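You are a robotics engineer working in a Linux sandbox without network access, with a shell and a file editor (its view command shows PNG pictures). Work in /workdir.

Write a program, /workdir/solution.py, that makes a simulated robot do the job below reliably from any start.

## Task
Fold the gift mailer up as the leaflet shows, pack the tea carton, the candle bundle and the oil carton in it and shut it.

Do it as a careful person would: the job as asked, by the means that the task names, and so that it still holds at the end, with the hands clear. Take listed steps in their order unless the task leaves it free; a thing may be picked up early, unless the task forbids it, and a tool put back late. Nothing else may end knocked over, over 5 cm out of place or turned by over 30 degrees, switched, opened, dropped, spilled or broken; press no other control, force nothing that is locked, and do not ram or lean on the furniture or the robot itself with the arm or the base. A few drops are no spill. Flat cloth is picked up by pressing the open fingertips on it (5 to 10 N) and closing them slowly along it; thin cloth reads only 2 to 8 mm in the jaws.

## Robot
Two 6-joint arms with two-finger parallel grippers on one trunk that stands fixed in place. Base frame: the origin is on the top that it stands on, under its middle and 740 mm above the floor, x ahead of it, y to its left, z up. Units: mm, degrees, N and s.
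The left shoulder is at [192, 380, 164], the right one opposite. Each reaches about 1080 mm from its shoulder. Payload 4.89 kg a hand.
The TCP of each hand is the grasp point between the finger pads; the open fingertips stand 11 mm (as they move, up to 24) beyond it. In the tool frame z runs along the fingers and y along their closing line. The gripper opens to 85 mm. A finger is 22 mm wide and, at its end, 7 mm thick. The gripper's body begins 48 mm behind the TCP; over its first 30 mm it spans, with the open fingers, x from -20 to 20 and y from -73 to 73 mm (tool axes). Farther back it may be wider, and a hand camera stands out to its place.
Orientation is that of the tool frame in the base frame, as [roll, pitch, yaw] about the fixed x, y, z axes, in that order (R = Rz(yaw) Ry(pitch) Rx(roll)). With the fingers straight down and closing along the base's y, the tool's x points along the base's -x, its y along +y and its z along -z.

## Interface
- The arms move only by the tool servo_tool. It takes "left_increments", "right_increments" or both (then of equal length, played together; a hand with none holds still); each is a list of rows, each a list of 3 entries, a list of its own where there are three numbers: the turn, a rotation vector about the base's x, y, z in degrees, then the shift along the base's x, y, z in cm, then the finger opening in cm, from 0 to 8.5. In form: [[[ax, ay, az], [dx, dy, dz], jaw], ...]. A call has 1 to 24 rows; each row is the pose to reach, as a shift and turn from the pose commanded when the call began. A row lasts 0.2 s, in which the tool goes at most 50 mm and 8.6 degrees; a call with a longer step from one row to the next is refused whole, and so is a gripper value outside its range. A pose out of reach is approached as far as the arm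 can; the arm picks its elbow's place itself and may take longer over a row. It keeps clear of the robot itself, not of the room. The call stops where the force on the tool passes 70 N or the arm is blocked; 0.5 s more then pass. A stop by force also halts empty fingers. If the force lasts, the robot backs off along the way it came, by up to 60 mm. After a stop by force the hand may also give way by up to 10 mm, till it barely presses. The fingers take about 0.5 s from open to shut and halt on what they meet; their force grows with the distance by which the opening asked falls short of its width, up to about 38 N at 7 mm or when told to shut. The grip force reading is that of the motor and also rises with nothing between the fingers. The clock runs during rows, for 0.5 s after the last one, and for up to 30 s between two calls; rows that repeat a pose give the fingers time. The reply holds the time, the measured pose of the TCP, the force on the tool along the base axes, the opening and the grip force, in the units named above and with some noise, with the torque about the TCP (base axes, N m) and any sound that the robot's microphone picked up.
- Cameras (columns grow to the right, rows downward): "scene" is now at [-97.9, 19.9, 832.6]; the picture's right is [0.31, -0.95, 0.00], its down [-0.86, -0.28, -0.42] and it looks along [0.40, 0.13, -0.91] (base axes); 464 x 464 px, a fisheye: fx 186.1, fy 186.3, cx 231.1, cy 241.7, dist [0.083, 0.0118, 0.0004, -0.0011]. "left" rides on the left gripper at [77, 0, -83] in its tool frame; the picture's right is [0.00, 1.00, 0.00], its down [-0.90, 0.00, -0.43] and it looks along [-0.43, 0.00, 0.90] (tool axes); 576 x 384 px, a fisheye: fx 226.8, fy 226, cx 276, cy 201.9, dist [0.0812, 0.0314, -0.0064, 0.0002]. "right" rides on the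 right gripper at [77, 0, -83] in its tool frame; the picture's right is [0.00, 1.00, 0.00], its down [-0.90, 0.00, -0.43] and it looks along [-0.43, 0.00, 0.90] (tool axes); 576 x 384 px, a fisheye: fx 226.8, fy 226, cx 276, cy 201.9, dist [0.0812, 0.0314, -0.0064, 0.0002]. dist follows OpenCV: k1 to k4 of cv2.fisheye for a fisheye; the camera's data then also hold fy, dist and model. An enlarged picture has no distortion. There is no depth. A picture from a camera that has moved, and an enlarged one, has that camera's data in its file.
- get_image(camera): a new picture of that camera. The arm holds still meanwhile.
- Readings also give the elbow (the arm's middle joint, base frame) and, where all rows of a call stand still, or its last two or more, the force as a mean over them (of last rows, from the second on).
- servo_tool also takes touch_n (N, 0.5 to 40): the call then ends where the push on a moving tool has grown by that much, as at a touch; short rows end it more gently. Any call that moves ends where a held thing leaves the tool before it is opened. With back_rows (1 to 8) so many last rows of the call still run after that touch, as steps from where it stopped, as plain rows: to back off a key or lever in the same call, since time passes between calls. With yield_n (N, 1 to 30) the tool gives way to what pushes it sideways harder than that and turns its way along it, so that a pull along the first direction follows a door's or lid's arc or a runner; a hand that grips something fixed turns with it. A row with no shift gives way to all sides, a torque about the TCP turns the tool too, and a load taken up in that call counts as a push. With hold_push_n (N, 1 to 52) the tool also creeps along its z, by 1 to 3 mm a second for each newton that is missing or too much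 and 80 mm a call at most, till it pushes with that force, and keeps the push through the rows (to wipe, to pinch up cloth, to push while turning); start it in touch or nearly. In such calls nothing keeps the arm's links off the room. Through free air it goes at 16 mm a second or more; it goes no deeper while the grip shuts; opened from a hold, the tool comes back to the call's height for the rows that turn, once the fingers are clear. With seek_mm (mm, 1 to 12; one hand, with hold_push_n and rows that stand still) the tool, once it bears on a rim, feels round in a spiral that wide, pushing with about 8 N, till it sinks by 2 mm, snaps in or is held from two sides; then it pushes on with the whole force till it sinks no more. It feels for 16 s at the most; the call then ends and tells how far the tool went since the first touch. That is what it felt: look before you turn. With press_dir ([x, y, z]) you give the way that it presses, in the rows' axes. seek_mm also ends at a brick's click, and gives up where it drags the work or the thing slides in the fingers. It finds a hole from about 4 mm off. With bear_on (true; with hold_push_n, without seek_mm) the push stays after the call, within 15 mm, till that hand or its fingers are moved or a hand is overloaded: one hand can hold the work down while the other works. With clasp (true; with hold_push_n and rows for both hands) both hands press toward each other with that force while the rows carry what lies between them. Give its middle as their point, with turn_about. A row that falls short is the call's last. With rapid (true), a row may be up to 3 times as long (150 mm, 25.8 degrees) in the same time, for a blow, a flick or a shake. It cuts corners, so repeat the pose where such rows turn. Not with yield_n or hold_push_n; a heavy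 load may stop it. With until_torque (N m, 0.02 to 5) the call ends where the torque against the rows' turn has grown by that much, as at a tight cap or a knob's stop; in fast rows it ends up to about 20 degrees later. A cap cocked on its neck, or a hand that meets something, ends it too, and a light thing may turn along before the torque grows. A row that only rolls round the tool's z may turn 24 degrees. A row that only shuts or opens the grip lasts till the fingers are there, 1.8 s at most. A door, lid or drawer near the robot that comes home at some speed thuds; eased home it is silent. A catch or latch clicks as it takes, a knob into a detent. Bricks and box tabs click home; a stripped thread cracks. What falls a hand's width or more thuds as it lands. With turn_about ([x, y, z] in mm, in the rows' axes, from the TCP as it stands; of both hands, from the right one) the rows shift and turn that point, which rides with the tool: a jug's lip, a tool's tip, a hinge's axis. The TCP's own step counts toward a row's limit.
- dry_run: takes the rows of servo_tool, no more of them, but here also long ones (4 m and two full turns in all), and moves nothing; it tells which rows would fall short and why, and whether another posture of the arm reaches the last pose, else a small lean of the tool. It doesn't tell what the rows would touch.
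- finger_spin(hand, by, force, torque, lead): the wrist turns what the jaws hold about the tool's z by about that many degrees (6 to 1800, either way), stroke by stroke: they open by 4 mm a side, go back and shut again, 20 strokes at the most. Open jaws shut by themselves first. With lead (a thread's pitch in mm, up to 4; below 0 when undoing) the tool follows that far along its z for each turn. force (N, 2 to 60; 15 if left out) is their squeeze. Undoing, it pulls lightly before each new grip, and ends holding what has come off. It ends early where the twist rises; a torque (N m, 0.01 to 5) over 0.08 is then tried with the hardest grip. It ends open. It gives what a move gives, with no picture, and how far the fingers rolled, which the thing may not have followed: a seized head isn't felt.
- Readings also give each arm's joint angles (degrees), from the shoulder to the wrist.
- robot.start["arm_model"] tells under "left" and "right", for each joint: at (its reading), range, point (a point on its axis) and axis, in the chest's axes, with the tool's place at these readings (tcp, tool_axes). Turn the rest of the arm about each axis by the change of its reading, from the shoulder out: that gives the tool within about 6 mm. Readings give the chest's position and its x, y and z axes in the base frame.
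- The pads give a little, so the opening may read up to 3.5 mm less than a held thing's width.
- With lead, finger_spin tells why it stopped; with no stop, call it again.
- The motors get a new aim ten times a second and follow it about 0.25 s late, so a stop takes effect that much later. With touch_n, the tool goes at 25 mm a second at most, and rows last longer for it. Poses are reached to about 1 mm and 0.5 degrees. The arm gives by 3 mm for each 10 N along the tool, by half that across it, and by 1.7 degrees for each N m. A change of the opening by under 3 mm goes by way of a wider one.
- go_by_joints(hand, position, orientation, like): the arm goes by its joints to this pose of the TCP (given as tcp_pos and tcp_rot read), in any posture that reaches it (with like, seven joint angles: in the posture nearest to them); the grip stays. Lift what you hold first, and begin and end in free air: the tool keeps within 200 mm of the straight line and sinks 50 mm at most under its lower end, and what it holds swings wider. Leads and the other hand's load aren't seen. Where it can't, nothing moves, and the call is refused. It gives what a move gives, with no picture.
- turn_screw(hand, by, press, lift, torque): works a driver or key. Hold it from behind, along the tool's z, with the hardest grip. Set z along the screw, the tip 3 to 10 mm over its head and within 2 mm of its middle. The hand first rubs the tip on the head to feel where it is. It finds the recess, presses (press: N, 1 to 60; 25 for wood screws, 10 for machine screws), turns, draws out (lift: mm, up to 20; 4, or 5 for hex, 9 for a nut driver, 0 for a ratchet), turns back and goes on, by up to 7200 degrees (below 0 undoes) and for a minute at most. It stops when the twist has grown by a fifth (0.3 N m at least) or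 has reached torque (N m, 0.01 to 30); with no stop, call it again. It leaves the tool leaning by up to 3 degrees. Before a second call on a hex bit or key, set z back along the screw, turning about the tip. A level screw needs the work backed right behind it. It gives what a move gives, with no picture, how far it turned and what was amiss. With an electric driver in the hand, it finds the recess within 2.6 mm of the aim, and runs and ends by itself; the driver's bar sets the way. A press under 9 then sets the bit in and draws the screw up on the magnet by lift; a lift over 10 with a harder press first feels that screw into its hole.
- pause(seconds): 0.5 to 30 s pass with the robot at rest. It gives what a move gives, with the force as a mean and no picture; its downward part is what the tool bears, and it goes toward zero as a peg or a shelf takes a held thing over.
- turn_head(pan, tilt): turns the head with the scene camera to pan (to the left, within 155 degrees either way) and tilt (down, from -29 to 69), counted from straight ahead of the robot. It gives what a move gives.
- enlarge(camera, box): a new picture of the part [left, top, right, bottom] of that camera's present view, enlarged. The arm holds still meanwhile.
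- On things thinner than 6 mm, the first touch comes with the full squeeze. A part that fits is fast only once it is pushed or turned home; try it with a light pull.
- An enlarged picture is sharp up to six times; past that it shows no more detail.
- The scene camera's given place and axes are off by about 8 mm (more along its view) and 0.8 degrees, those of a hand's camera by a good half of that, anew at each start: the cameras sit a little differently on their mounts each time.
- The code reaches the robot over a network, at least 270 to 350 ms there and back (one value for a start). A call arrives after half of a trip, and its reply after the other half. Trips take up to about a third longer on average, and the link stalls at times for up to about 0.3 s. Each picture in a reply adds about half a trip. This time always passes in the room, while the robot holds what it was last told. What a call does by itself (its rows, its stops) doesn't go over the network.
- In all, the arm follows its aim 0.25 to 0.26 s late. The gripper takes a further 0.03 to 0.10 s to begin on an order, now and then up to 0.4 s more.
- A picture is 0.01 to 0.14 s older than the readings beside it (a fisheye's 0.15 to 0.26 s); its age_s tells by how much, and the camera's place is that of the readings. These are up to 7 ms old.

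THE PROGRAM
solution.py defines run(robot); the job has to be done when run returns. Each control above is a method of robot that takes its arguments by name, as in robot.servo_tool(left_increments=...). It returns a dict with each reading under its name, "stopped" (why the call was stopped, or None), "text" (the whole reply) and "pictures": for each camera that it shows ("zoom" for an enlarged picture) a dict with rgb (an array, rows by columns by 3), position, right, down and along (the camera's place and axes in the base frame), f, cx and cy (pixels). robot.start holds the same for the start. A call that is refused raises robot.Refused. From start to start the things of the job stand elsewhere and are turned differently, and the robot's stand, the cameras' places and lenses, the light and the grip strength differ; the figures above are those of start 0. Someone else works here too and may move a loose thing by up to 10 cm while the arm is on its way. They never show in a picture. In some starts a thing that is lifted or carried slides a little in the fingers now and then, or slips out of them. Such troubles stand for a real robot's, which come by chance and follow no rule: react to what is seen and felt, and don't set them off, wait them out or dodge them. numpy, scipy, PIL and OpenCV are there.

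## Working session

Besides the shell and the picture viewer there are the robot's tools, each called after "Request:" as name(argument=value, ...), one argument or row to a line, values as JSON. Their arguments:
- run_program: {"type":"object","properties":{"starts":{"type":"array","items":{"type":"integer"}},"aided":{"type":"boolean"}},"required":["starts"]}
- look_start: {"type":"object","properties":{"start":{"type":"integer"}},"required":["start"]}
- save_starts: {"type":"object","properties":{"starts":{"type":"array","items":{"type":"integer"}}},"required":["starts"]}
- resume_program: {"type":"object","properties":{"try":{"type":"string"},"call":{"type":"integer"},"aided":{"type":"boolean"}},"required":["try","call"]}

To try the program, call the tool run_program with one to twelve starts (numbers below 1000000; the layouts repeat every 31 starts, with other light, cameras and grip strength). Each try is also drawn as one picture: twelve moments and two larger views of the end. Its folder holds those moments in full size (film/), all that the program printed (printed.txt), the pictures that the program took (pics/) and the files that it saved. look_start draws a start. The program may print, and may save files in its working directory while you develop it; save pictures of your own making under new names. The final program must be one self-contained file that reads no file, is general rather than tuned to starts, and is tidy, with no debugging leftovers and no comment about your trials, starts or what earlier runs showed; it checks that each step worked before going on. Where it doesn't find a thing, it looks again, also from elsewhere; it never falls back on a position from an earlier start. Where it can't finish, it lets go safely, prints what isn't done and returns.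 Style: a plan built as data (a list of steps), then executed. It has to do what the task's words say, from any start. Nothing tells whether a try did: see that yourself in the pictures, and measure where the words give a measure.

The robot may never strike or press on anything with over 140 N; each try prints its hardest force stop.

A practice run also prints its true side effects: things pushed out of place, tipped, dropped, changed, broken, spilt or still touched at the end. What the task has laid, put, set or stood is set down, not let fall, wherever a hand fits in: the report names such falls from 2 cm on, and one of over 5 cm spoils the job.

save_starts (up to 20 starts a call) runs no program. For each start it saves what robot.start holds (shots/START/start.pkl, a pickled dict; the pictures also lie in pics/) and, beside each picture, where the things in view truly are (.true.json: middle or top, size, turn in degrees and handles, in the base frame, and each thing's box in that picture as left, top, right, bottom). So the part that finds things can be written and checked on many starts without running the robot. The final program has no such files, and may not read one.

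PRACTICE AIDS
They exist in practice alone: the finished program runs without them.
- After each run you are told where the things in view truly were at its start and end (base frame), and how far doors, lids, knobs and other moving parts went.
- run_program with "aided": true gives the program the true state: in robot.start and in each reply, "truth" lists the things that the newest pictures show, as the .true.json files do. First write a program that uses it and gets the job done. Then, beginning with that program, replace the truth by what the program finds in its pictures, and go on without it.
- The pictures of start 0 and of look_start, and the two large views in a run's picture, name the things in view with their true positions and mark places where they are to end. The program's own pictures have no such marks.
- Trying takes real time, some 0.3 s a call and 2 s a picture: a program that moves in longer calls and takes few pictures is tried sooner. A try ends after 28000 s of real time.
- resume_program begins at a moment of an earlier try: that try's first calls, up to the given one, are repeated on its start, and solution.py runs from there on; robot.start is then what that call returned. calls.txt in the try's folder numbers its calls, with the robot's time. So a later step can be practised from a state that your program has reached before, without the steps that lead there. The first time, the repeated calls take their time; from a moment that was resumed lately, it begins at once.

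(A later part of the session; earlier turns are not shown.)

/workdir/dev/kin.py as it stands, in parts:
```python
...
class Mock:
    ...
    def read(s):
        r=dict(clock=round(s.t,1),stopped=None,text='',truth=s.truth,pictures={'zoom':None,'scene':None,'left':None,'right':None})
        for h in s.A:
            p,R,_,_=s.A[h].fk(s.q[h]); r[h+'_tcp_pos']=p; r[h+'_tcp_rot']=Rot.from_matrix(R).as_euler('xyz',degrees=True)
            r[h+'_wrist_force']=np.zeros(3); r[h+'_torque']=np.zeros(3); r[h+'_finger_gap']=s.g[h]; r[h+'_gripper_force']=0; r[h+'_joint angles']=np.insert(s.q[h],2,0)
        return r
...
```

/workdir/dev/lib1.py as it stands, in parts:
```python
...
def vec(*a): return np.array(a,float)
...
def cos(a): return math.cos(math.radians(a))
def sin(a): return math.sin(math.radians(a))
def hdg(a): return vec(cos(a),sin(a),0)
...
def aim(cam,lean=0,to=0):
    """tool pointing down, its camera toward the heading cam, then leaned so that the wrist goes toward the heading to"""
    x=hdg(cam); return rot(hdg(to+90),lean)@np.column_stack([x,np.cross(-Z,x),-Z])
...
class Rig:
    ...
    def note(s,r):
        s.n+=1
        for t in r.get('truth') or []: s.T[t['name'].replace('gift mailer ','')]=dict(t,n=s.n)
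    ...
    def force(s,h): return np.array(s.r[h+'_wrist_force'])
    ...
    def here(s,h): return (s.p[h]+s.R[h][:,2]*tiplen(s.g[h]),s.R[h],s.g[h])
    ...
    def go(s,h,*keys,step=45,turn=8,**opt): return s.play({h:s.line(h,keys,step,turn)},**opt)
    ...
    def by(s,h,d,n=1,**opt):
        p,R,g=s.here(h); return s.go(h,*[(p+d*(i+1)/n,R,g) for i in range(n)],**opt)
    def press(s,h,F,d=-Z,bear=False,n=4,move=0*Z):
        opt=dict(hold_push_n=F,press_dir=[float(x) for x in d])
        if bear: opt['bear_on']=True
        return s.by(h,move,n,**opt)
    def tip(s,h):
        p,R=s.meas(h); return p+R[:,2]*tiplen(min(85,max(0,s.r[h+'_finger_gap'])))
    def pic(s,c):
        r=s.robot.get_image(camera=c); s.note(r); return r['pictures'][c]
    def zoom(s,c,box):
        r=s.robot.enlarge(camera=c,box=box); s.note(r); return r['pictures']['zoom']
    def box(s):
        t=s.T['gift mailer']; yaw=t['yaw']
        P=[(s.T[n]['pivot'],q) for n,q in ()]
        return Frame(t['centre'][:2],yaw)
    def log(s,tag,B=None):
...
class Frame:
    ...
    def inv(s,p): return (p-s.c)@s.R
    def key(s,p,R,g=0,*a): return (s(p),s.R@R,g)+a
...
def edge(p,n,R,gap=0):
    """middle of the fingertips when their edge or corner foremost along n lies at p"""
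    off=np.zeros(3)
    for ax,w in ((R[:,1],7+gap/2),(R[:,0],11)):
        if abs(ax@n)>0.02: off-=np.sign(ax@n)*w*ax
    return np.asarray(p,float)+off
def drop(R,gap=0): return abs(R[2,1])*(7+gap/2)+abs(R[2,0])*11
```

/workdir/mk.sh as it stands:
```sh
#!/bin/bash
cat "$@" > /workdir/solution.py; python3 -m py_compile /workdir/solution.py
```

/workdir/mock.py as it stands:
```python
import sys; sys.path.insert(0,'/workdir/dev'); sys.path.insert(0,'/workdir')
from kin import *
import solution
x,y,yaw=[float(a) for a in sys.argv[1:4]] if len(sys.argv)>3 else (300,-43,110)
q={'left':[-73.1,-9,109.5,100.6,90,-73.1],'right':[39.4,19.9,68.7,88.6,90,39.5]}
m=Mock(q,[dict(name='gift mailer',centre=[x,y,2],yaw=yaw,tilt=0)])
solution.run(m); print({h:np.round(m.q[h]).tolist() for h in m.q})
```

```bash
cd /workdir; cat > dev/ops.py <<'EOF'
L,R='left','right'
def hold(g,h,B,p,cam,lean,to,F=40,via=()):
    Rh=aim(cam,lean,to); ph=vec(p[0],p[1],3+drop(Rh))
    g.go(h,*via,B.key(ph+(0,0,120),Rh),B.key(ph+(0,0,22),Rh),B.key(ph+(0,0,4),Rh,0,12))
    g.press(h,F,bear=True,n=4); g.log('hold',B)
def let_go(g,h,up=120):
    p,Rr,gap=g.here(h); g.go(h,(p+Z*20,Rr,gap,10),(p+Z*up,Rr,gap))
def pick_up_edge(g,h,B,E,o,cam,Lf,rise=18,F=10,via=(),tilt=45):
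    """friction lift of the flat flap's edge E (box frame), o = outward heading, Lf = radius of the edge's path"""
    O=hdg(o); V=aim(cam); P=vec(E[0],E[1],0)+O*12
    g.go(h,*via,B.key(P+Z*110,V),B.key(P+Z*22,V),B.key(P+Z*5,V,0,12))
    g.go(h,B.key(P+Z*2.0,V,0,4))
    g.press(h,3,n=6); g.log('table',B)
    d=(B.inv(g.tip(h))-P)@O+5+F/2.6
    for i in range(5):
        g.press(h,3,n=max(2,int(d/2)),move=B.d(*-O)*d); g.log('edge',B)
        f=g.force(h)@B.d(*O)
        if f>F-2.5: break
        d=min(4,(F-f)/2.2)
    c0=B.inv(g.here(h)[0])-O*7
    C=lambda z:c0+Z*z-O*(Lf-math.sqrt(Lf**2-z*z))
    keys=[B.key(C(z)+O*7,V,0) for z in np.linspace(0,rise,int(rise/2.5)+1)[1:]]
    n=8
    for i in range(1,n+1):
        Ra=aim(cam,tilt*i/n,o); keys.append(B.key(edge(C(rise+i*0.8),-O,Ra),Ra))
    g.go(h,*keys,hold_push_n=F,press_dir=B.d(*-O).tolist()); g.log('lifted',B)
def on_panel(B,H,o,cam,t,r,a,step=12):
    O=hdg(o); n=-O*sin(t)+Z*cos(t); Ra=aim(cam,a,o)
    return B.key(edge(H+(O*cos(t)+Z*sin(t))*r-n*1.5,n if t>60 else -O+Z*0.5,Ra),Ra,0,step)
def front_wall(g,B):
    hold(g,L,B,(25,35),45,22,45,via=[((480,500,260),aim(180),0)])
    o=-90; cam=180; u=-25
    pick_up_edge(g,R,B,(u,-128),o,cam,67)
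    H=vec(u,-61.5,1.5)
    for t,r,a in ((35,52,45),(70,52,42),(90,50,35),(110,48,25),(130,48,15),(150,48,10)):
        g.go(R,on_panel(B,H,o,cam,t,r,a)); g.log(f'push{t}',B)
    g.go(R,*[on_panel(B,H,o,cam,t,48,15) for t in (130,110,90,70)]); g.log('back',B)
    g.by(R,B.d(0,-20,60),2); g.log('off',B)
EOF
cat > dev/e2.py <<'EOF'
def run(robot):
    g=Rig(robot); B=g.box()
    front_wall(g,B)
    g.zoom('scene',[160,130,320,290])
EOF
./mk.sh dev/lib1.py dev/ops.py dev/e2.py; python3 mock.py | grep '!!'
```

```text
(no output)
```

Request:
resume_program(
  try="016_start0",
  call=14,
  aided=true,
)

```text
start 0: the program ran to its end; ended at 61 s after 17 calls; force stops 1, the hardest at 70 N; side effects: gift is still touched; picture: runs/025_start0/film.png
truly, at the start (base frame, mm): gift mailer middle [206.0, 221.0, 2.0], turned 106.0 degrees; tea carton middle [333.0, 618.0, 18.0], turned -91.0 degrees; gift mailer inside top [202.0, 220.0, 3.0], turned 106.0 degrees; candle bundle middle [173.0, 625.0, 18.0], turned -96.0 degrees; oil carton middle [253.0, 622.0, 20.0], turned -91.0 degrees; order board middle [248.0, 622.0, 4.0], turned -93.0 degrees; gift mailer left front ear middle [330.0, 128.0, 2.0], turned to -0.0 degrees (shut 90.0, open 0.0); gift mailer left inner wall middle [262.0, 22.0, 2.0], turned to 0.0 degrees (shut 90.0, open 0.0); gift mailer left wall top middle [252.0, 57.0, 2.0], turned to 0.0 degrees (shut 90.0, open 0.0); gift mailer left outer wall middle [242.0, 93.0, 2.0], turned to 0.0 degrees (shut 90.0, open 0.0); gift mailer front wall middle [297.0, 247.0, 2.0], turned to 0.0 degrees (shut 90.0, open 0.0)
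truly, at the end (base frame, mm): gift mailer middle [295.0, -47.0, 2.0], turned 109.0 degrees; tea carton middle [333.0, 618.0, 18.0], turned -91.0 degrees; gift mailer inside top [291.0, -48.0, 3.0], turned 109.0 degrees; candle bundle middle [173.0, 625.0, 18.0], turned -96.0 degrees; oil carton middle [253.0, 622.0, 20.0], turned -91.0 degrees; gift mailer back wall middle [204.0, -78.0, 2.0], turned to 0.1 degrees (shut 90.0, open 0.0); gift mailer right back ear middle [167.0, 39.0, 2.0], turned to 1.3 degrees (shut 90.0, open 0.0); gift mailer right outer wall middle [253.0, 78.0, 2.0], turned to 0.4 degrees (shut 90.0, open 0.0); gift mailer front wall middle [385.0, -17.0, 6.0], turned to 7.4 degrees (shut 90.0, open 0.0); gift mailer right wall top middle [241.0, 114.0, 2.0], turned to -0.2 degrees (shut 90.0, open 0.0); gift mailer lid middle [115.0, -108.0, 2.0], turned to -0.1 degrees (shut 90.0, open 0.0); gift mailer left front ear middle [423.0, -133.0, 6.0], turned to 0.1 degrees (shut 90.0, open 0.0); gift mailer right front ear middle [345.0, 99.0, 6.0], turned to 0.3 degrees (shut 90.0, open 0.0); gift mailer left back ear middle [245.0, -193.0, 2.0], turned to 0.5 degrees (shut 90.0, open 0.0); gift mailer right lid wing middle [79.0, -1.0, 2.0], turned to 0.2 degrees (shut 90.0, open 0.0); gift mailer left outer wall middle [337.0, -173.0, 2.0], turned to 0.1 degrees (shut 90.0, open 0.0)
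truly, parts that move: gift mailer left front ear turns from 90 (shut) to 0 (open) degrees: -0 at the start, -0 to 0.1 on the way, 0.1 at the end; gift mailer left inner wall turns from 90 (shut) to 0 (open) degrees: 0 at the start, 0 to 0 on the way, -0 at the end; gift mailer left wall top turns from 90 (shut) to 0 (open) degrees: 0 at the start, -0.2 to 0 on the way, -0.2 at the end; gift mailer left outer wall turns from 90 (shut) to 0 (open) degrees: 0 at the start, 0 to 0.5 on the way, 0.1 at the end; gift mailer front wall turns from 90 (shut) to 0 (open) degrees: 0 at the start, 0 to 26 on the way, 7.4 at the end; gift mailer left back ear turns from 90 (shut) to 0 (open) degrees: 0.3 at the start, 0.3 to 0.5 on the way, 0.5 at the end; gift mailer back wall turns from 90 (shut) to 0 (open) degrees: 0 at the start, 0 to 0.1 on the way, 0.1 at the end; gift mailer left lid wing turns from 90 (shut) to 0 (open) degrees: 0.3 at the start, 0.3 to 0.3 on the way, 0.3 at the end
[3] hold t=37.0 L:24.7,35.8,6.5 F(8.8,1.4,37.5) g0 R:-70.6,100.8,200.0 F(-0.3,0.0,-0.5) g0 | 300,-43,2 y110 t0 
[6] table t=43.0 L:24.6,35.9,6.5 F(5.9,1.2,40.1) g0 R:-24.7,-139.7,-0.1 F(-0.8,0.3,3.1) g0 | 300,-43,2 y110 t0 
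[7] edge t=44.7 L:24.6,35.9,6.5 F(5.8,1.2,40.7) g0 R:-25.0,-134.4,0.0 F(0.8,-11.2,-0.3) g0 | 300,-43,2 y110 t0 
[8] lifted t=48.6 L:24.1,36.6,6.5 F(4.7,3.5,41.9) g0 R:-26.4,-126.1,19.9 F(-4.0,-14.9,1.2) g0 | 299,-44,2 y110 t0 FW=19
[9] push35 t=50.0 L:24.9,39.3,6.5 F(6.8,10.4,41.1) g0 R:-26.5,-116.9,29.4 F(-9.7,-30.8,10.8) g0 | 295,-46,2 y109 t0 FW=26 RBE=1 ROW=1
STOP stopped in row 2 (left hand): the force on the tool passed its limit at 70 N (the readings are from after the stop); the commanded pose is now the mea
[10] push70 t=51.2 L:25.2,38.0,7.1 F(-1.6,-0.9,3.3) g0 R:-26.1,-113.7,32.4 F(-0.2,1.0,0.3) g0 | 295,-47,2 y109 t0 FW=7 RBE=1
[11] push90 t=52.9 L:26.3,39.4,7.2 F(-0.9,-0.1,1.6) g0 R:-25.1,-71.0,47.9 F(0.4,0.6,-0.9) g0 | 295,-47,2 y109 t0 FW=7 RBE=1
[12] push110 t=54.1 L:26.3,39.4,7.2 F(0.1,-0.5,1.8) g0 R:-24.4,-52.3,43.3 F(0.1,-0.1,0.0) g0 | 295,-47,2 y109 t0 FW=7 RBE=1
[13] push130 t=55.5 L:26.3,39.4,7.2 F(1.1,0.3,1.9) g0 R:-25.1,-38.0,38.2 F(0.6,0.3,-0.2) g0 | 295,-47,2 y109 t0 FW=7 RBE=1
[14] push150 t=56.8 L:26.3,39.4,7.2 F(-0.4,0.7,1.5) g0 R:-26.0,-27.2,25.2 F(0.1,-0.8,-0.8) g0 | 295,-47,2 y109 t0 FW=7 RBE=1
[15] back t=59.2 L:26.3,39.4,7.2 F(-0.5,0.2,1.3) g0 R:-25.9,-86.0,43.7 F(-1.1,-0.2,0.0) g0 | 295,-47,2 y109 t0 FW=7 RBE=1
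[16] off t=60.6 L:26.3,39.4,7.2 F(0.3,-0.6,2.4) g0 R:-25.8,-105.6,105.4 F(0.1,0.1,-0.3) g0 | 295,-47,2 y109 t0 FW=7 RBE=1
```

```bash
cd /workdir; python3 - <<'EOF'
s=open('dev/ops.py').read()
a=s.index("def pick_up_edge")
s=s[:a]+'''def crease(g,h,B,E,o,cam,Lf,top=48,F=9,via=()):
    """friction lift of the flat flap's edge E (box frame), o = outward heading, Lf = radius of the edge's path"""
    O=hdg(o); V=aim(cam); P=vec(E[0],E[1],0)+O*12
    g.go(h,*via,B.key(P+Z*110,V),B.key(P+Z*22,V),B.key(P+Z*5,V,0,12))
    g.go(h,B.key(P+Z*2.0,V,0,4))
    g.press(h,3,n=6); g.log('table',B)
    d=(B.inv(g.tip(h))-P)@O+5+F/2.6
    for i in range(5):
        g.press(h,3,n=max(2,int(d/2)),move=B.d(*-O)*d); g.log('edge',B)
        f=g.force(h)@B.d(*O)
        if f>F-2.5: break
        d=min(4,(F-f)/2.2)
    c0=B.inv(g.here(h)[0])
    C=lambda t:c0+Z*Lf*sin(t)-O*Lf*(1-cos(t))
    g.go(h,*[B.key(C(t),V,0) for t in np.linspace(0,top,int(top/2.4)+1)[1:]],hold_push_n=F,press_dir=B.d(*(-O*cos(top/2)-Z*sin(top/2))).tolist()); g.log('lifted',B)
    g.go(h,B.key(C(top)+O*20+Z*8,V,0,8),B.key(c0+O*25+Z*35,V)); g.log('let go',B)
def on_panel(B,H,o,cam,t,r,a,step=12):
    O=hdg(o); n=-O*sin(t)+Z*cos(t); Ra=aim(cam,a,o)
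    return B.key(edge(H+(O*cos(t)+Z*sin(t))*r-n*1.5,-O+Z*0.5 if t<=90 else n,Ra),Ra,0,step)
def at(B,o,cam,side,d,z,a,step=12,gap=0):
    """leading corner of the inner finger d outward along the heading o, z high, tool leaning outward by a"""
    O=hdg(o); Ra=aim(cam,a,o)
    return B.key(edge(O*d+hdg(o+90)*side+Z*z,-O+Z*0.5,Ra,gap),Ra,gap,step)
def front_wall(g,B):
    hold(g,L,B,(25,35),45,22,45,via=[((480,500,260),aim(180),0)])
    o=-90; cam=180; u=-25
    crease(g,R,B,(u,-128),o,cam,67)
    H=vec(u,-61.5,1.5)
    g.go(R,at(B,o,cam,u,140,30,40),at(B,o,cam,u,135,13,40),at(B,o,cam,u,116,13,40)); g.log('under',B)
    for t,r,a in ((35,54,40),(70,52,40),(90,50,35),(110,48,25),(130,48,15),(150,48,10)):
        g.go(R,on_panel(B,H,o,cam,t,r,a)); g.log(f'push{t}',B)
    g.go(R,*[on_panel(B,H,o,cam,t,48,15) for t in (130,110,90,70)]); g.log('back',B)
    g.by(R,B.d(0,-20,60),2); g.log('off',B)
'''
open('dev/ops.py','w').write(s)
EOF
./mk.sh dev/lib1.py dev/ops.py dev/e2.py; python3 mock.py | grep '!!'
```

```text
(no output)
```

Request:
resume_program(
  try="016_start0",
  call=14,
  aided=true,
)

```text
start 0: the program ran to its end; ended at 66 s after 19 calls; force stops 0; side effects: gift is still touched; picture: runs/026_start0/film.png
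truly, at the start (base frame, mm): gift mailer middle [206.0, 221.0, 2.0], turned 106.0 degrees; tea carton middle [333.0, 618.0, 18.0], turned -91.0 degrees; gift mailer inside top [202.0, 220.0, 3.0], turned 106.0 degrees; candle bundle middle [173.0, 625.0, 18.0], turned -96.0 degrees; oil carton middle [253.0, 622.0, 20.0], turned -91.0 degrees; order board middle [248.0, 622.0, 4.0], turned -93.0 degrees; gift mailer left front ear middle [330.0, 128.0, 2.0], turned to -0.0 degrees (shut 90.0, open 0.0); gift mailer left inner wall middle [262.0, 22.0, 2.0], turned to 0.0 degrees (shut 90.0, open 0.0); gift mailer left wall top middle [252.0, 57.0, 2.0], turned to 0.0 degrees (shut 90.0, open 0.0); gift mailer left outer wall middle [242.0, 93.0, 2.0], turned to 0.0 degrees (shut 90.0, open 0.0); gift mailer front wall middle [297.0, 247.0, 2.0], turned to 0.0 degrees (shut 90.0, open 0.0)
truly, at the end (base frame, mm): gift mailer middle [300.0, -44.0, 2.0], turned 110.0 degrees; tea carton middle [333.0, 618.0, 18.0], turned -91.0 degrees; gift mailer inside top [296.0, -45.0, 3.0], turned 110.0 degrees; candle bundle middle [173.0, 625.0, 18.0], turned -96.0 degrees; oil carton middle [253.0, 622.0, 20.0], turned -91.0 degrees; gift mailer back wall middle [210.0, -77.0, 2.0], turned to 0.1 degrees (shut 90.0, open 0.0); gift mailer front wall middle [368.0, -20.0, 34.0], turned to 71.7 degrees (shut 90.0, open 0.0); gift mailer right back ear middle [170.0, 39.0, 2.0], turned to 0.5 degrees (shut 90.0, open 0.0); gift mailer right outer wall middle [255.0, 81.0, 2.0], turned to 0.1 degrees (shut 90.0, open 0.0); gift mailer left front ear middle [409.0, -135.0, 32.0], turned to -1.0 degrees (shut 90.0, open 0.0); gift mailer right front ear middle [326.0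, 96.0, 32.0], turned to -1.0 degrees (shut 90.0, open 0.0); gift mailer right wall top middle [242.0, 116.0, 2.0], turned to -0.1 degrees (shut 90.0, open 0.0); gift mailer lid middle [122.0, -108.0, 2.0], turned to -0.0 degrees (shut 90.0, open 0.0); gift mailer left back ear middle [253.0, -191.0, 2.0], turned to 0.3 degrees (shut 90.0, open 0.0); gift mailer right lid wing middle [83.0, -3.0, 2.0], turned to 0.2 degrees (shut 90.0, open 0.0); gift mailer left outer wall middle [345.0, -169.0, 2.0], turned to 0.1 degrees (shut 90.0, open 0.0)
truly, parts that move: gift mailer left front ear turns from 90 (shut) to 0 (open) degrees: -0 at the start, -8.8 to 0.1 on the way, -1 at the end; gift mailer left inner wall turns from 90 (shut) to 0 (open) degrees: 0 at the start, 0 to 0 on the way, -0 at the end; gift mailer left wall top turns from 90 (shut) to 0 (open) degrees: 0 at the start, -0.1 to 0 on the way, -0.1 at the end; gift mailer left outer wall turns from 90 (shut) to 0 (open) degrees: 0 at the start, 0 to 0.3 on the way, 0.1 at the end; gift mailer front wall turns from 90 (shut) to 0 (open) degrees: 0 at the start, 0 to 140 on the way, 71.7 at the end; gift mailer left back ear turns from 90 (shut) to 0 (open) degrees: 0.3 at the start, 0.3 to 0.3 on the way, 0.3 at the end; gift mailer back wall turns from 90 (shut) to 0 (open) degrees: 0 at the start, 0 to 0.1 on the way, 0.1 at the end; gift mailer left lid wing turns from 90 (shut) to 0 (open) degrees: 0.3 at the start, 0.3 to 0.3 on the way, 0.3 at the end
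[3] hold t=37.0 L:24.9,35.8,6.5 F(9.1,1.4,37.9) g0 R:-70.6,100.8,200.0 F(-0.3,0.0,-0.5) g0 | 300,-43,2 y110 t0 
[6] table t=43.0 L:24.6,35.7,6.5 F(8.6,0.5,40.7) g0 R:-25.3,-139.6,-0.1 F(-0.7,0.4,3.1) g0 | 300,-43,2 y110 t0 
[7] edge t=44.7 L:24.6,35.7,6.5 F(8.6,0.6,41.3) g0 R:-25.2,-134.4,0.2 F(-0.6,-10.0,0.2) g0 | 300,-43,2 y110 t0 
[8] lifted t=49.6 L:24.4,36.2,6.5 F(5.2,1.4,41.6) g0 R:-25.2,-110.2,49.3 F(0.1,0.6,-0.7) g0 | 300,-44,2 y110 t0 FW=20
[9] let go t=51.3 L:24.4,36.2,6.5 F(6.5,1.9,41.3) g0 R:-24.7,-158.4,34.4 F(0.8,0.9,-0.4) g0 | 300,-44,2 y110 t0 FW=17
[10] under t=54.0 L:24.1,36.2,6.3 F(6.3,2.0,40.9) g0 R:-24.6,-122.0,8.4 F(0.1,-1.3,-0.4) g0 | 300,-44,2 y110 t0 FW=25
[11] push35 t=55.3 L:24.1,36.2,6.3 F(4.4,0.7,38.9) g0 R:-24.5,-111.5,25.9 F(-1.2,-1.4,-2.5) g0 | 300,-44,2 y110 t0 FW=42
[12] push70 t=56.8 L:24.1,36.2,6.3 F(5.0,2.2,40.9) g0 R:-23.9,-86.5,44.5 F(-0.2,-2.3,-2.3) g0 | 300,-44,2 y110 t0 FW=70
[13] push90 t=58.0 L:24.1,36.2,6.3 F(5.6,1.5,40.6) g0 R:-24.2,-69.1,47.3 F(1.4,-2.8,-0.1) g0 | 300,-44,2 y110 t0 FW=88
[14] push110 t=59.3 L:24.0,36.2,6.3 F(5.4,1.9,41.7) g0 R:-24.6,-53.3,43.8 F(0.7,-2.3,0.7) g0 | 300,-44,2 y110 t0 FW=107
[15] push130 t=60.6 L:24.0,36.2,6.3 F(4.8,0.9,39.9) g0 R:-23.7,-38.6,38.3 F(1.8,-3.4,1.9) g0 | 300,-44,2 y110 t0 FW=127
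[16] push150 t=61.9 L:24.0,36.2,6.3 F(4.9,0.6,39.6) g0 R:-24.0,-30.9,29.7 F(4.0,-8.6,6.1) g0 | 300,-44,2 y110 t0 FW=140 LFE=-9 RFE=-9
[17] back t=64.4 L:23.9,36.2,6.3 F(5.5,1.2,40.8) g0 R:-25.2,-85.7,44.0 F(-0.3,-1.2,0.0) g0 | 300,-44,2 y110 t0 FW=76 LFE=-1 RFE=-1
[18] off t=65.7 L:23.9,36.2,6.3 F(4.5,0.8,41.3) g0 R:-23.9,-104.9,103.9 F(0.2,0.5,-1.3) g0 | 300,-44,2 y110 t0 FW=72 LFE=-1 RFE=-1
```

```bash
cd /workdir; cat >> dev/ops.py <<'EOF'
def pause(g,t): g.r=g.robot.pause(seconds=t); g.note(g.r)
def carry(g,h,B,G,cam=0,wall=80,turn=0):
    """pinch the front wall, slide the mailer from B to G"""
    V=aim(cam); v=-61.5-45*cos(wall); u=35*(1 if cam==0 else -1)
    g.go(h,B.key((u,v,130),V,45),B.key((u,v,90),V,45),B.key((u,v,36),V,45,25))
    g.go(h,B.key((u,-61.5,36),V,12,5),B.key((u,-61.5,36),V,0),B.key((u,-61.5,36),V,0),B.key((u,-61.5,36),V,0)); g.log('pinched',B)
    dy=(G.yaw-B.yaw+180-turn)%360-180+turn; n=max(1,int(abs(dy)/20))
    g.go(h,*[Frame(B.c+(G.c-B.c)*i/n,B.yaw+dy*i/n).key((u,-61.5,36),V,0,25) for i in range(1,n+1)],turn=6); g.log('carried',G)
    g.go(h,G.key((u,-63,36),V,12),G.key((u,v,36),V,45,4),G.key((u,v,40),V,45),G.key((u,v,130),V,45)); g.log('released',G)
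EOF
cat > dev/e2.py <<'EOF'
def run(robot):
    g=Rig(robot); B=g.box(); o=-90; cam=180; u=-25; H=vec(u,-61.5,1.5)
    for t in (3,6,12):
        g.go(R,*[on_panel(B,H,o,cam,t,48,15) for t in (90,110,130,143)]); g.log('push',B)
        pause(g,t); g.log('dwell',B)
        g.go(R,*[on_panel(B,H,o,cam,t,48,15) for t in (130,110,90,65)]); g.log('back',B); pause(g,2); g.log('rest',B)
    g.by(R,B.d(0,-20,60),2); g.log('off',B)
    let_go(g,L); g.go(L,(vec(350,420,250),aim(150),0))
    carry(g,R,g.box(),Frame((300,-20),270),turn=150)
    g.go(R,(vec(300,-300,200),aim(270),0)); g.log('end')
    g.zoom('scene',[160,130,320,290])
EOF
./mk.sh dev/lib1.py dev/ops.py dev/e2.py; python3 mock.py | grep '!!'; tail -4 runs/026_start0/calls.txt
```

```text
30 61.9 s servo_tool
31 64.4 s servo_tool
32 65.7 s servo_tool
33 66.0 s enlarge
```

Request:
resume_program(
  try="026_start0",
  call=31,
  aided=true,
)

```text
start 0: the program ran to its end; ended at 140 s after 23 calls; force stops 0; side effects: none; picture: runs/027_start0/film.png
truly, at the start (base frame, mm): gift mailer middle [206.0, 221.0, 2.0], turned 106.0 degrees; tea carton middle [333.0, 618.0, 18.0], turned -91.0 degrees; gift mailer inside top [202.0, 220.0, 3.0], turned 106.0 degrees; candle bundle middle [173.0, 625.0, 18.0], turned -96.0 degrees; oil carton middle [253.0, 622.0, 20.0], turned -91.0 degrees; order board middle [248.0, 622.0, 4.0], turned -93.0 degrees; gift mailer left front ear middle [330.0, 128.0, 2.0], turned to -0.0 degrees (shut 90.0, open 0.0); gift mailer left inner wall middle [262.0, 22.0, 2.0], turned to 0.0 degrees (shut 90.0, open 0.0); gift mailer left wall top middle [252.0, 57.0, 2.0], turned to 0.0 degrees (shut 90.0, open 0.0); gift mailer left outer wall middle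 [242.0, 93.0, 2.0], turned to 0.0 degrees (shut 90.0, open 0.0); gift mailer front wall middle [297.0, 247.0, 2.0], turned to 0.0 degrees (shut 90.0, open 0.0)
truly, at the end (base frame, mm): gift mailer middle [303.0, -21.0, 2.0], turned -90.0 degrees; tea carton middle [333.0, 618.0, 18.0], turned -91.0 degrees; gift mailer inside top [307.0, -21.0, 3.0], turned -90.0 degrees; candle bundle middle [173.0, 625.0, 18.0], turned -96.0 degrees; oil carton middle [253.0, 622.0, 20.0], turned -91.0 degrees; gift mailer right inner wall middle [303.0, -228.0, 2.0], turned to -0.0 degrees (shut 90.0, open 0.0); gift mailer right wall top middle [303.0, -191.0, 2.0], turned to -0.1 degrees (shut 90.0, open 0.0); gift mailer right front ear middle [235.0, -144.0, 34.0], turned to -1.0 degrees (shut 90.0, open 0.0); gift mailer right outer wall middle [303.0, -154.0, 2.0], turned to 0.1 degrees (shut 90.0, open 0.0); gift mailer right back ear middle [397.0, -143.0, 2.0], turned to 0.5 degrees (shut 90.0, open 0.0); gift mailer right lid wing middle [493.0, -133.0, 2.0], turned to 0.2 degrees (shut 90.0, open 0.0); gift mailer front wall middle [235.0, -21.0, 35.0], turned to 79.6 degrees (shut 90.0, open 0.0); order board middle [248.0, 622.0, 4.0], turned -93.0 degrees; gift mailer left inner wall middle [302.0, 186.0, 2.0], turned to -0.1 degrees (shut 90.0, open 0.0); gift mailer back wall middle [398.0, -21.0, 2.0], turned to 0.0 degrees (shut 90.0, open 0.0); gift mailer left wall top middle [302.0, 149.0, 2.0], turned to -0.1 degrees (shut 90.0, open 0.0)
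truly, parts that move: gift mailer left front ear turns from 90 (shut) to 0 (open) degrees: -0 at the start, -8.8 to 0.1 on the way, -1 at the end; gift mailer left inner wall turns from 90 (shut) to 0 (open) degrees: 0 at the start, -0.1 to 0 on the way, -0.1 at the end; gift mailer left wall top turns from 90 (shut) to 0 (open) degrees: 0 at the start, -0.1 to 0 on the way, -0.1 at the end; gift mailer left outer wall turns from 90 (shut) to 0 (open) degrees: 0 at the start, 0 to 0.3 on the way, 0.1 at the end; gift mailer front wall turns from 90 (shut) to 0 (open) degrees: 0 at the start, 0 to 140 on the way, 79.6 at the end; gift mailer left back ear turns from 90 (shut) to 0 (open) degrees: 0.3 at the start, 0.3 to 0.3 on the way, 0.3 at the end; gift mailer back wall turns from 90 (shut) to 0 (open) degrees: 0 at the start, 0 to 0.1 on the way, 0 at the end; gift mailer left lid wing turns from 90 (shut) to 0 (open) degrees: 0.3 at the start, 0.3 to 0.3 on the way, 0.3 at the end
[1] push t=66.7 L:24.8,35.8,6.5 F(4.1,1.6,41.1) g0 R:-25.3,-33.4,31.4 F(0.5,-6.3,3.3) g0 | 300,-44,2 y110 t0 FW=137 LFE=-4 RFE=-4
[2] dwell t=70.6 L:24.8,35.8,6.5 F(5.4,2.5,41.1) g0 R:-25.4,-33.0,31.1 F(0.2,-4.8,3.4) g0 | 300,-44,2 y110 t0 FW=137 LFE=-5 RFE=-5
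[3] back t=72.9 L:24.7,35.8,6.5 F(5.2,2.6,39.8) g0 R:-25.0,-89.4,42.0 F(-0.3,0.0,-0.5) g0 | 300,-44,2 y110 t0 FW=78 LFE=-1 RFE=-1
[4] rest t=75.9 L:24.7,35.7,6.5 F(4.9,1.6,40.3) g0 R:-24.9,-89.2,42.2 F(-0.8,0.5,-0.4) g0 | 300,-44,2 y110 t0 FW=78 LFE=-1 RFE=-1
[5] push t=78.2 L:24.7,35.7,6.5 F(5.1,2.7,40.9) g0 R:-25.3,-32.5,32.5 F(-1.8,-3.9,4.1) g0 | 300,-44,2 y110 t0 FW=136 LFE=-3 RFE=-3
[6] dwell t=85.1 L:24.7,35.7,6.5 F(4.4,1.3,39.8) g0 R:-25.3,-32.2,32.3 F(-1.1,-5.3,3.3) g0 | 300,-44,2 y110 t0 FW=137 LFE=-4 RFE=-4
[7] back t=87.3 L:24.6,35.7,6.5 F(4.9,1.6,40.4) g0 R:-25.1,-90.3,43.3 F(-0.1,0.4,0.4) g0 | 300,-44,2 y110 t0 FW=80 LFE=-1 RFE=-1
[8] rest t=90.3 L:24.6,35.7,6.5 F(3.5,1.2,40.8) g0 R:-24.9,-90.2,43.4 F(0.7,0.5,-0.3) g0 | 300,-44,2 y110 t0 FW=80 LFE=-1 RFE=-1
[9] push t=92.6 L:24.6,35.7,6.5 F(4.5,1.9,40.5) g0 R:-24.5,-33.2,32.0 F(-0.5,-5.8,3.5) g0 | 300,-44,2 y110 t0 FW=136 LFE=-3 RFE=-3
[10] dwell t=105.5 L:24.5,35.8,6.5 F(4.2,2.1,40.7) g0 R:-24.7,-32.9,31.9 F(0.7,-4.1,4.3) g0 | 300,-44,2 y110 t0 FW=137 LFE=-4 RFE=-4
[11] back t=107.8 L:24.5,35.8,6.5 F(4.1,1.4,40.3) g0 R:-26.1,-89.4,41.8 F(-0.5,-0.6,0.3) g0 | 300,-44,2 y110 t0 FW=80 LFE=-1 RFE=-1
[12] rest t=110.7 L:24.5,35.8,6.5 F(3.3,2.2,40.1) g0 R:-25.0,-89.9,41.9 F(-1.1,0.1,-0.3) g0 | 300,-45,2 y110 t0 FW=80 LFE=-1 RFE=-1
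[13] off t=111.9 L:24.5,35.8,6.5 F(4.1,1.0,40.4) g0 R:-24.6,-109.2,101.7 F(-0.6,-0.5,-0.4) g0 | 300,-45,2 y110 t0 FW=80 LFE=-1 RFE=-1
[18] pinched t=127.0 L:418.1,-203.8,249.0 F(-0.3,0.0,0.7) g0 R:34.7,-62.8,37.2 F(-0.6,-0.4,1.2) g3 | 301,-43,2 y110 t0 FW=90 LFE=-1 RFE=-1
[20] carried t=135.1 L:-438.6,48.5,249.0 F(-0.6,-0.1,0.3) g0 R:35.8,-60.7,37.1 F(-1.3,-0.3,4.0) g2 | 301,-22,2 y-90 t0 FW=90 LFE=-1 RFE=-1
[21] released t=137.2 L:-438.5,48.6,248.9 F(0.1,-0.2,0.5) g0 R:34.7,-70.8,131.1 F(-0.1,0.9,-0.7) g45 | 303,-21,2 y-90 t0 FW=80 LFE=-1 RFE=-1
[22] end t=139.2 L:348.6,418.5,249.0 F(-0.2,0.7,-0.2) g0 R:302.4,-299.4,200.2 F(-1.0,-0.1,0.7) g0 | 303,-21,2 y-90 t0 FW=80 RFE=-1
```

```bash
cd /workdir; cat >> dev/ops.py <<'EOF'
def back_wall(g,B):
    hold(g,L,B,(-30,-35),-90,22,180)
    o=90; cam=0; u=-20
    g.go(R,at(B,o,cam,u,345,120,45,45),at(B,o,cam,u,335,-28,45,30),at(B,o,cam,u,292,-28,45)); g.log('under',B)
    P=lambda t,r,a=45,st=20:at(B,o,cam,u,61.5+r*cos(t),1.5+r*sin(t),a,st)
    for t,r in ((0,230),(15,230),(32,226),(50,215),(65,180),(78,130),(86,80),(90,50)):
        g.go(R,P(t,r)); g.log(f'arc{t}',B)
    H=vec(-u,61.5,1.5)
    for t in (100,110,120,130,138,144):
        g.go(R,on_panel(B,H,o,cam,t,46,45)); g.log(f'push{t}',B)
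        if np.linalg.norm(g.force(R))>20: break
    pause(g,4); g.log('dwell',B)
    g.zoom('scene',[160,130,320,290])
    g.go(R,*[on_panel(B,H,o,cam,t,46,45) for t in (130,110,90)]); g.log('back',B)
    g.go(R,at(B,o,cam,u,120,35,50),at(B,o,cam,u,250,35,45,30)); g.log('off',B)
    g.zoom('scene',[160,130,320,290])
EOF
cat > dev/e2.py <<'EOF'
def run(robot):
    g=Rig(robot); g.pic('scene'); B=g.box()
    back_wall(g,B)
EOF
./mk.sh dev/lib1.py dev/ops.py dev/e2.py; python3 mock.py 303 -21 -90 | grep '!!'; tail -2 runs/027_start0/calls.txt
```

```text
   !! call 1: left.up-wall -279, left.el-wall -279, left.fo-wall -269 {'left': [35.0, 10.0, 143.0, 166.0, 72.0, 37.0]}
   !! call 3: right.palm-table -27 {'right': [18.0, 61.0, 50.0, 68.0, 77.0, -77.0]}
   !! call 4: right.palm-table -13 {'right': [18.0, 59.0, 49.0, 65.0, 77.0, -77.0]}
53 139.2 s servo_tool
54 139.6 s enlarge
```

Request:
resume_program(
  try="027_start0",
  call=53,
  aided=true,
)

```text
start 0: the program ran to its end; ended at 175 s after 18 calls; force stops 0; side effects: gift is still touched; gift flap is still touched; picture: runs/028_start0/film.png
truly, at the start (base frame, mm): gift mailer middle [206.0, 221.0, 2.0], turned 106.0 degrees; tea carton middle [333.0, 618.0, 18.0], turned -91.0 degrees; gift mailer inside top [202.0, 220.0, 3.0], turned 106.0 degrees; candle bundle middle [173.0, 625.0, 18.0], turned -96.0 degrees; oil carton middle [253.0, 622.0, 20.0], turned -91.0 degrees; order board middle [248.0, 622.0, 4.0], turned -93.0 degrees; gift mailer left front ear middle [330.0, 128.0, 2.0], turned to -0.0 degrees (shut 90.0, open 0.0); gift mailer left inner wall middle [262.0, 22.0, 2.0], turned to 0.0 degrees (shut 90.0, open 0.0); gift mailer left wall top middle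 [252.0, 57.0, 2.0], turned to 0.0 degrees (shut 90.0, open 0.0); gift mailer left outer wall middle [242.0, 93.0, 2.0], turned to 0.0 degrees (shut 90.0, open 0.0); gift mailer front wall middle [297.0, 247.0, 2.0], turned to 0.0 degrees (shut 90.0, open 0.0)
truly, at the end (base frame, mm): gift mailer middle [303.0, -22.0, 2.0], turned -90.0 degrees; gift mailer inside top [307.0, -22.0, 3.0], turned -90.0 degrees; candle bundle middle [173.0, 625.0, 18.0], turned -96.0 degrees; gift mailer front wall middle [235.0, -22.0, 35.0], turned to 79.5 degrees (shut 90.0, open 0.0); gift mailer tuck flap middle [300.0, -22.0, 97.0], turned to -35.3 degrees (shut 90.0, open 0.0); gift mailer left front ear middle [235.0, 101.0, 34.0], turned to -0.9 degrees (shut 90.0, open 0.0); gift mailer left outer wall middle [303.0, 111.0, 2.0], turned to 0.1 degrees (shut 90.0, open 0.0); gift mailer lid middle [372.0, -22.0, 49.0], turned to 136.8 degrees (shut 90.0, open 0.0); gift mailer left lid wing middle [373.0, 91.0, 51.0], turned to -5.7 degrees (shut 90.0, open 0.0); gift mailer back wall middle [396.0, -22.0, 14.0], turned to 21.0 degrees (shut 90.0, open 0.0); gift mailer left wall top middle [303.0, 148.0, 2.0], turned to -0.1 degrees (shut 90.0, open 0.0); gift mailer left back ear middle [395.0, 101.0, 13.0], turned to 0.3 degrees (shut 90.0, open 0.0); gift mailer right front ear middle [234.0, -144.0, 34.0], turned to -0.9 degrees (shut 90.0, open 0.0); gift mailer left inner wall middle [303.0, 185.0, 2.0], turned to -0.1 degrees (shut 90.0, open 0.0); gift mailer right outer wall middle [302.0, -154.0, 2.0], turned to 0.1 degrees (shut 90.0, open 0.0); gift mailer right lid wing middle [372.0, -134.0, 51.0], turned to -5.6 degrees (shut 90.0, open 0.0)
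truly, parts that move: gift mailer left front ear turns from 90 (shut) to 0 (open) degrees: -0 at the start, -5.2 to -0 on the way, -0.9 at the end; gift mailer left inner wall turns from 90 (shut) to 0 (open) degrees: 0 at the start, -0.1 to 0 on the way, -0.1 at the end; gift mailer left wall top turns from 90 (shut) to 0 (open) degrees: 0 at the start, -0.1 to 0 on the way, -0.1 at the end; gift mailer left outer wall turns from 90 (shut) to 0 (open) degrees: 0 at the start, 0 to 0.1 on the way, 0.1 at the end; gift mailer front wall turns from 90 (shut) to 0 (open) degrees: 0 at the start, 0 to 137.4 on the way, 79.5 at the end; gift mailer back wall turns from 90 (shut) to 0 (open) degrees: 0.1 at the start, 0 to 48.3 on the way, 21 at the end; gift mailer right back ear turns from 90 (shut) to 0 (open) degrees: 0.5 at the start, 0.5 to 0.5 on the way, 0.5 at the end; gift mailer right outer wall turns from 90 (shut) to 0 (open) degrees: 0.1 at the start, 0.1 to 0.1 on the way, 0.1 at the end
[3] hold t=145.3 L:-32.1,-32.7,2.9 F(-3.6,-7.4,37.1) g0 R:278.6,-0.6,200.2 F(-1.3,-0.8,-0.8) g0 | 303,-21,2 y-90 t0 FW=80 LFE=-1 RFE=-1
[4] under t=150.2 L:-32.1,-32.5,2.8 F(-3.8,-7.9,40.1) g0 R:20.5,297.5,-33.7 F(1.2,0.2,0.1) g0 | 303,-21,2 y-90 t0 FW=80 LFE=-1 RFE=-1
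[5] arc0 t=151.4 L:-32.1,-32.4,2.8 F(-2.9,-6.7,39.9) g0 R:20.0,297.8,-3.3 F(-0.6,1.0,-0.2) g0 | 303,-21,2 y-90 t0 BW=4 FW=80 LFE=-1 L=3 RFE=-1
[6] arc15 t=153.1 L:-32.0,-32.4,2.8 F(-3.5,-6.5,39.5) g0 R:20.9,286.3,54.8 F(-0.1,-0.6,-0.5) g0 | 303,-21,2 y-90 t0 BW=12 FW=80 LFE=-1 L=10 RFE=-1 TF=3
[7] arc32 t=154.8 L:-32.0,-32.3,2.8 F(-3.1,-6.7,38.8) g0 R:20.0,258.4,116.1 F(0.6,1.3,-1.7) g0 | 303,-21,2 y-90 t0 BW=24 FW=80 LFE=-1 L=13 RFE=-1 TF=4
[8] arc50 t=156.4 L:-32.0,-32.2,2.8 F(-3.3,-6.2,40.2) g0 R:19.9,204.2,161.0 F(-0.2,1.1,-0.9) g0 | 303,-21,2 y-90 t0 BW=41 FW=80 LFE=-1 L=14 RFE=-1 TF=3
[9] arc65 t=158.1 L:-32.0,-32.2,2.9 F(-2.7,-5.7,40.5) g0 R:19.3,143.6,159.3 F(0.1,1.2,-1.3) g0 | 303,-21,2 y-90 t0 BW=48 FW=80 LFE=-1 L=26 RFE=-1
[10] arc78 t=159.8 L:-32.0,-32.1,2.9 F(-3.8,-6.6,40.0) g0 R:18.7,95.8,124.6 F(0.2,2.4,1.4) g0 | 303,-21,2 y-90 t0 BW=47 FW=80 LFE=-1 L=56
[11] arc86 t=161.3 L:-32.0,-32.1,2.9 F(-3.2,-6.2,38.5) g0 R:19.1,79.2,80.3 F(-1.5,11.1,13.1) g0 | 303,-21,2 y-90 t0 BW=35 FW=80 LFE=-1 L=100 TF=-8
[12] arc90 t=162.5 L:-31.9,-32.0,3.0 F(-4.6,-8.1,38.8) g0 R:19.6,75.4,50.8 F(0.0,18.7,11.4) g0 | 303,-21,2 y-90 t0 BW=16 FW=80 LFE=-1 L=135 TF=-61
[13] push100 t=163.6 L:-31.9,-32.2,3.0 F(-4.3,-7.7,39.7) g0 R:19.5,72.3,49.4 F(0.0,23.1,17.5) g0 | 303,-21,2 y-90 t0 BW=17 FW=80 LFE=-1 LLWG=-2 L=137 RLWG=-2 TF=-68
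[14] dwell t=168.4 L:-31.9,-32.4,2.9 F(-3.3,-8.2,39.0) g0 R:19.9,70.2,48.0 F(0.6,19.1,15.3) g0 | 302,-22,2 y-90 t0 BW=17 FW=80 LFE=-1 LLWG=-9 L=139 RLWG=-9 TF=-73
[16] back t=171.2 L:-31.9,-32.4,2.9 F(-1.2,-7.0,39.3) g0 R:19.7,70.1,45.9 F(-1.4,-0.6,12.3) g0 | 302,-22,2 y-90 t0 BW=16 FW=80 LFE=-1 LLWG=-14 L=141 RLWG=-14 TF=-36
[17] off t=174.1 L:-31.8,-32.3,3.0 F(-2.1,-7.1,39.0) g0 R:19.2,256.0,31.0 F(-0.2,-0.3,0.3) g0 | 303,-22,2 y-90 t0 BW=21 FW=80 LFE=-1 LLWG=-6 L=137 RFE=-1 TF=-35
```

```bash
cd /workdir; python3 - <<'EOF'
s=open('dev/ops.py').read()
a=s.index("def back_wall")
s=s[:a]+'''def back_wall(g,B):
    hold(g,L,B,(-30,-35),-90,22,180)
    o=90; cam=0; u=-20
    g.go(R,at(B,o,cam,u,345,120,45,45),at(B,o,cam,u,335,-30,45,30),at(B,o,cam,u,283,-30,45)); g.log('under',B)
    P=lambda t,r,a=45,st=20:at(B,o,cam,u,61.5+r*cos(t),1.5+r*sin(t),a,st)
    for t in (0,15,30,45,60,75,90,102):
        g.go(R,P(t,222+t*0.15)); g.log(f'arc{t}',B)
    pause(g,2)
    g.go(R,*[P(t,237,45,40) for t in (90,75,60,45)],P(40,275,45,40),at(B,o,cam,u,280,20,50,40)); g.log('away',B)
    for d,z in ((200,20),(160,20),(135,26),(110,36),(85,46),(63,48)):
        g.go(R,at(B,o,cam,u,d,z,50,20)); g.log(f'in{d}',B)
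    H=vec(-u,61.5,1.5)
    for t in (100,110,120,130,138,144):
        g.go(R,on_panel(B,H,o,cam,t,46,45)); g.log(f'push{t}',B)
        if np.linalg.norm(g.force(R))>20: break
    pause(g,4); g.log('dwell',B)
    g.zoom('scene',[160,130,320,290])
    g.go(R,*[on_panel(B,H,o,cam,t,46,45) for t in (130,110,90)]); g.log('back',B)
    g.go(R,at(B,o,cam,u,120,35,50),at(B,o,cam,u,250,35,45,30)); g.log('off',B)
    g.zoom('scene',[160,130,320,290])
'''
open('dev/ops.py','w').write(s)
EOF
./mk.sh dev/lib1.py dev/ops.py dev/e2.py; python3 mock.py 303 -21 -90 | grep '!!'
```

```text
   !! call 1: left.up-wall -279, left.el-wall -279, left.fo-wall -269 {'left': [35.0, 10.0, 143.0, 166.0, 72.0, 37.0]}
   !! call 3: right.palm-table -29 {'right': [18.0, 63.0, 47.0, 66.0, 77.0, -77.0]}
   !! call 4: right.palm-table -29 {'right': [18.0, 60.0, 53.0, 70.0, 77.0, -77.0]}
   !! call 5: right.palm-table -14 {'right': [18.0, 58.0, 52.0, 67.0, 77.0, -77.0]}
```

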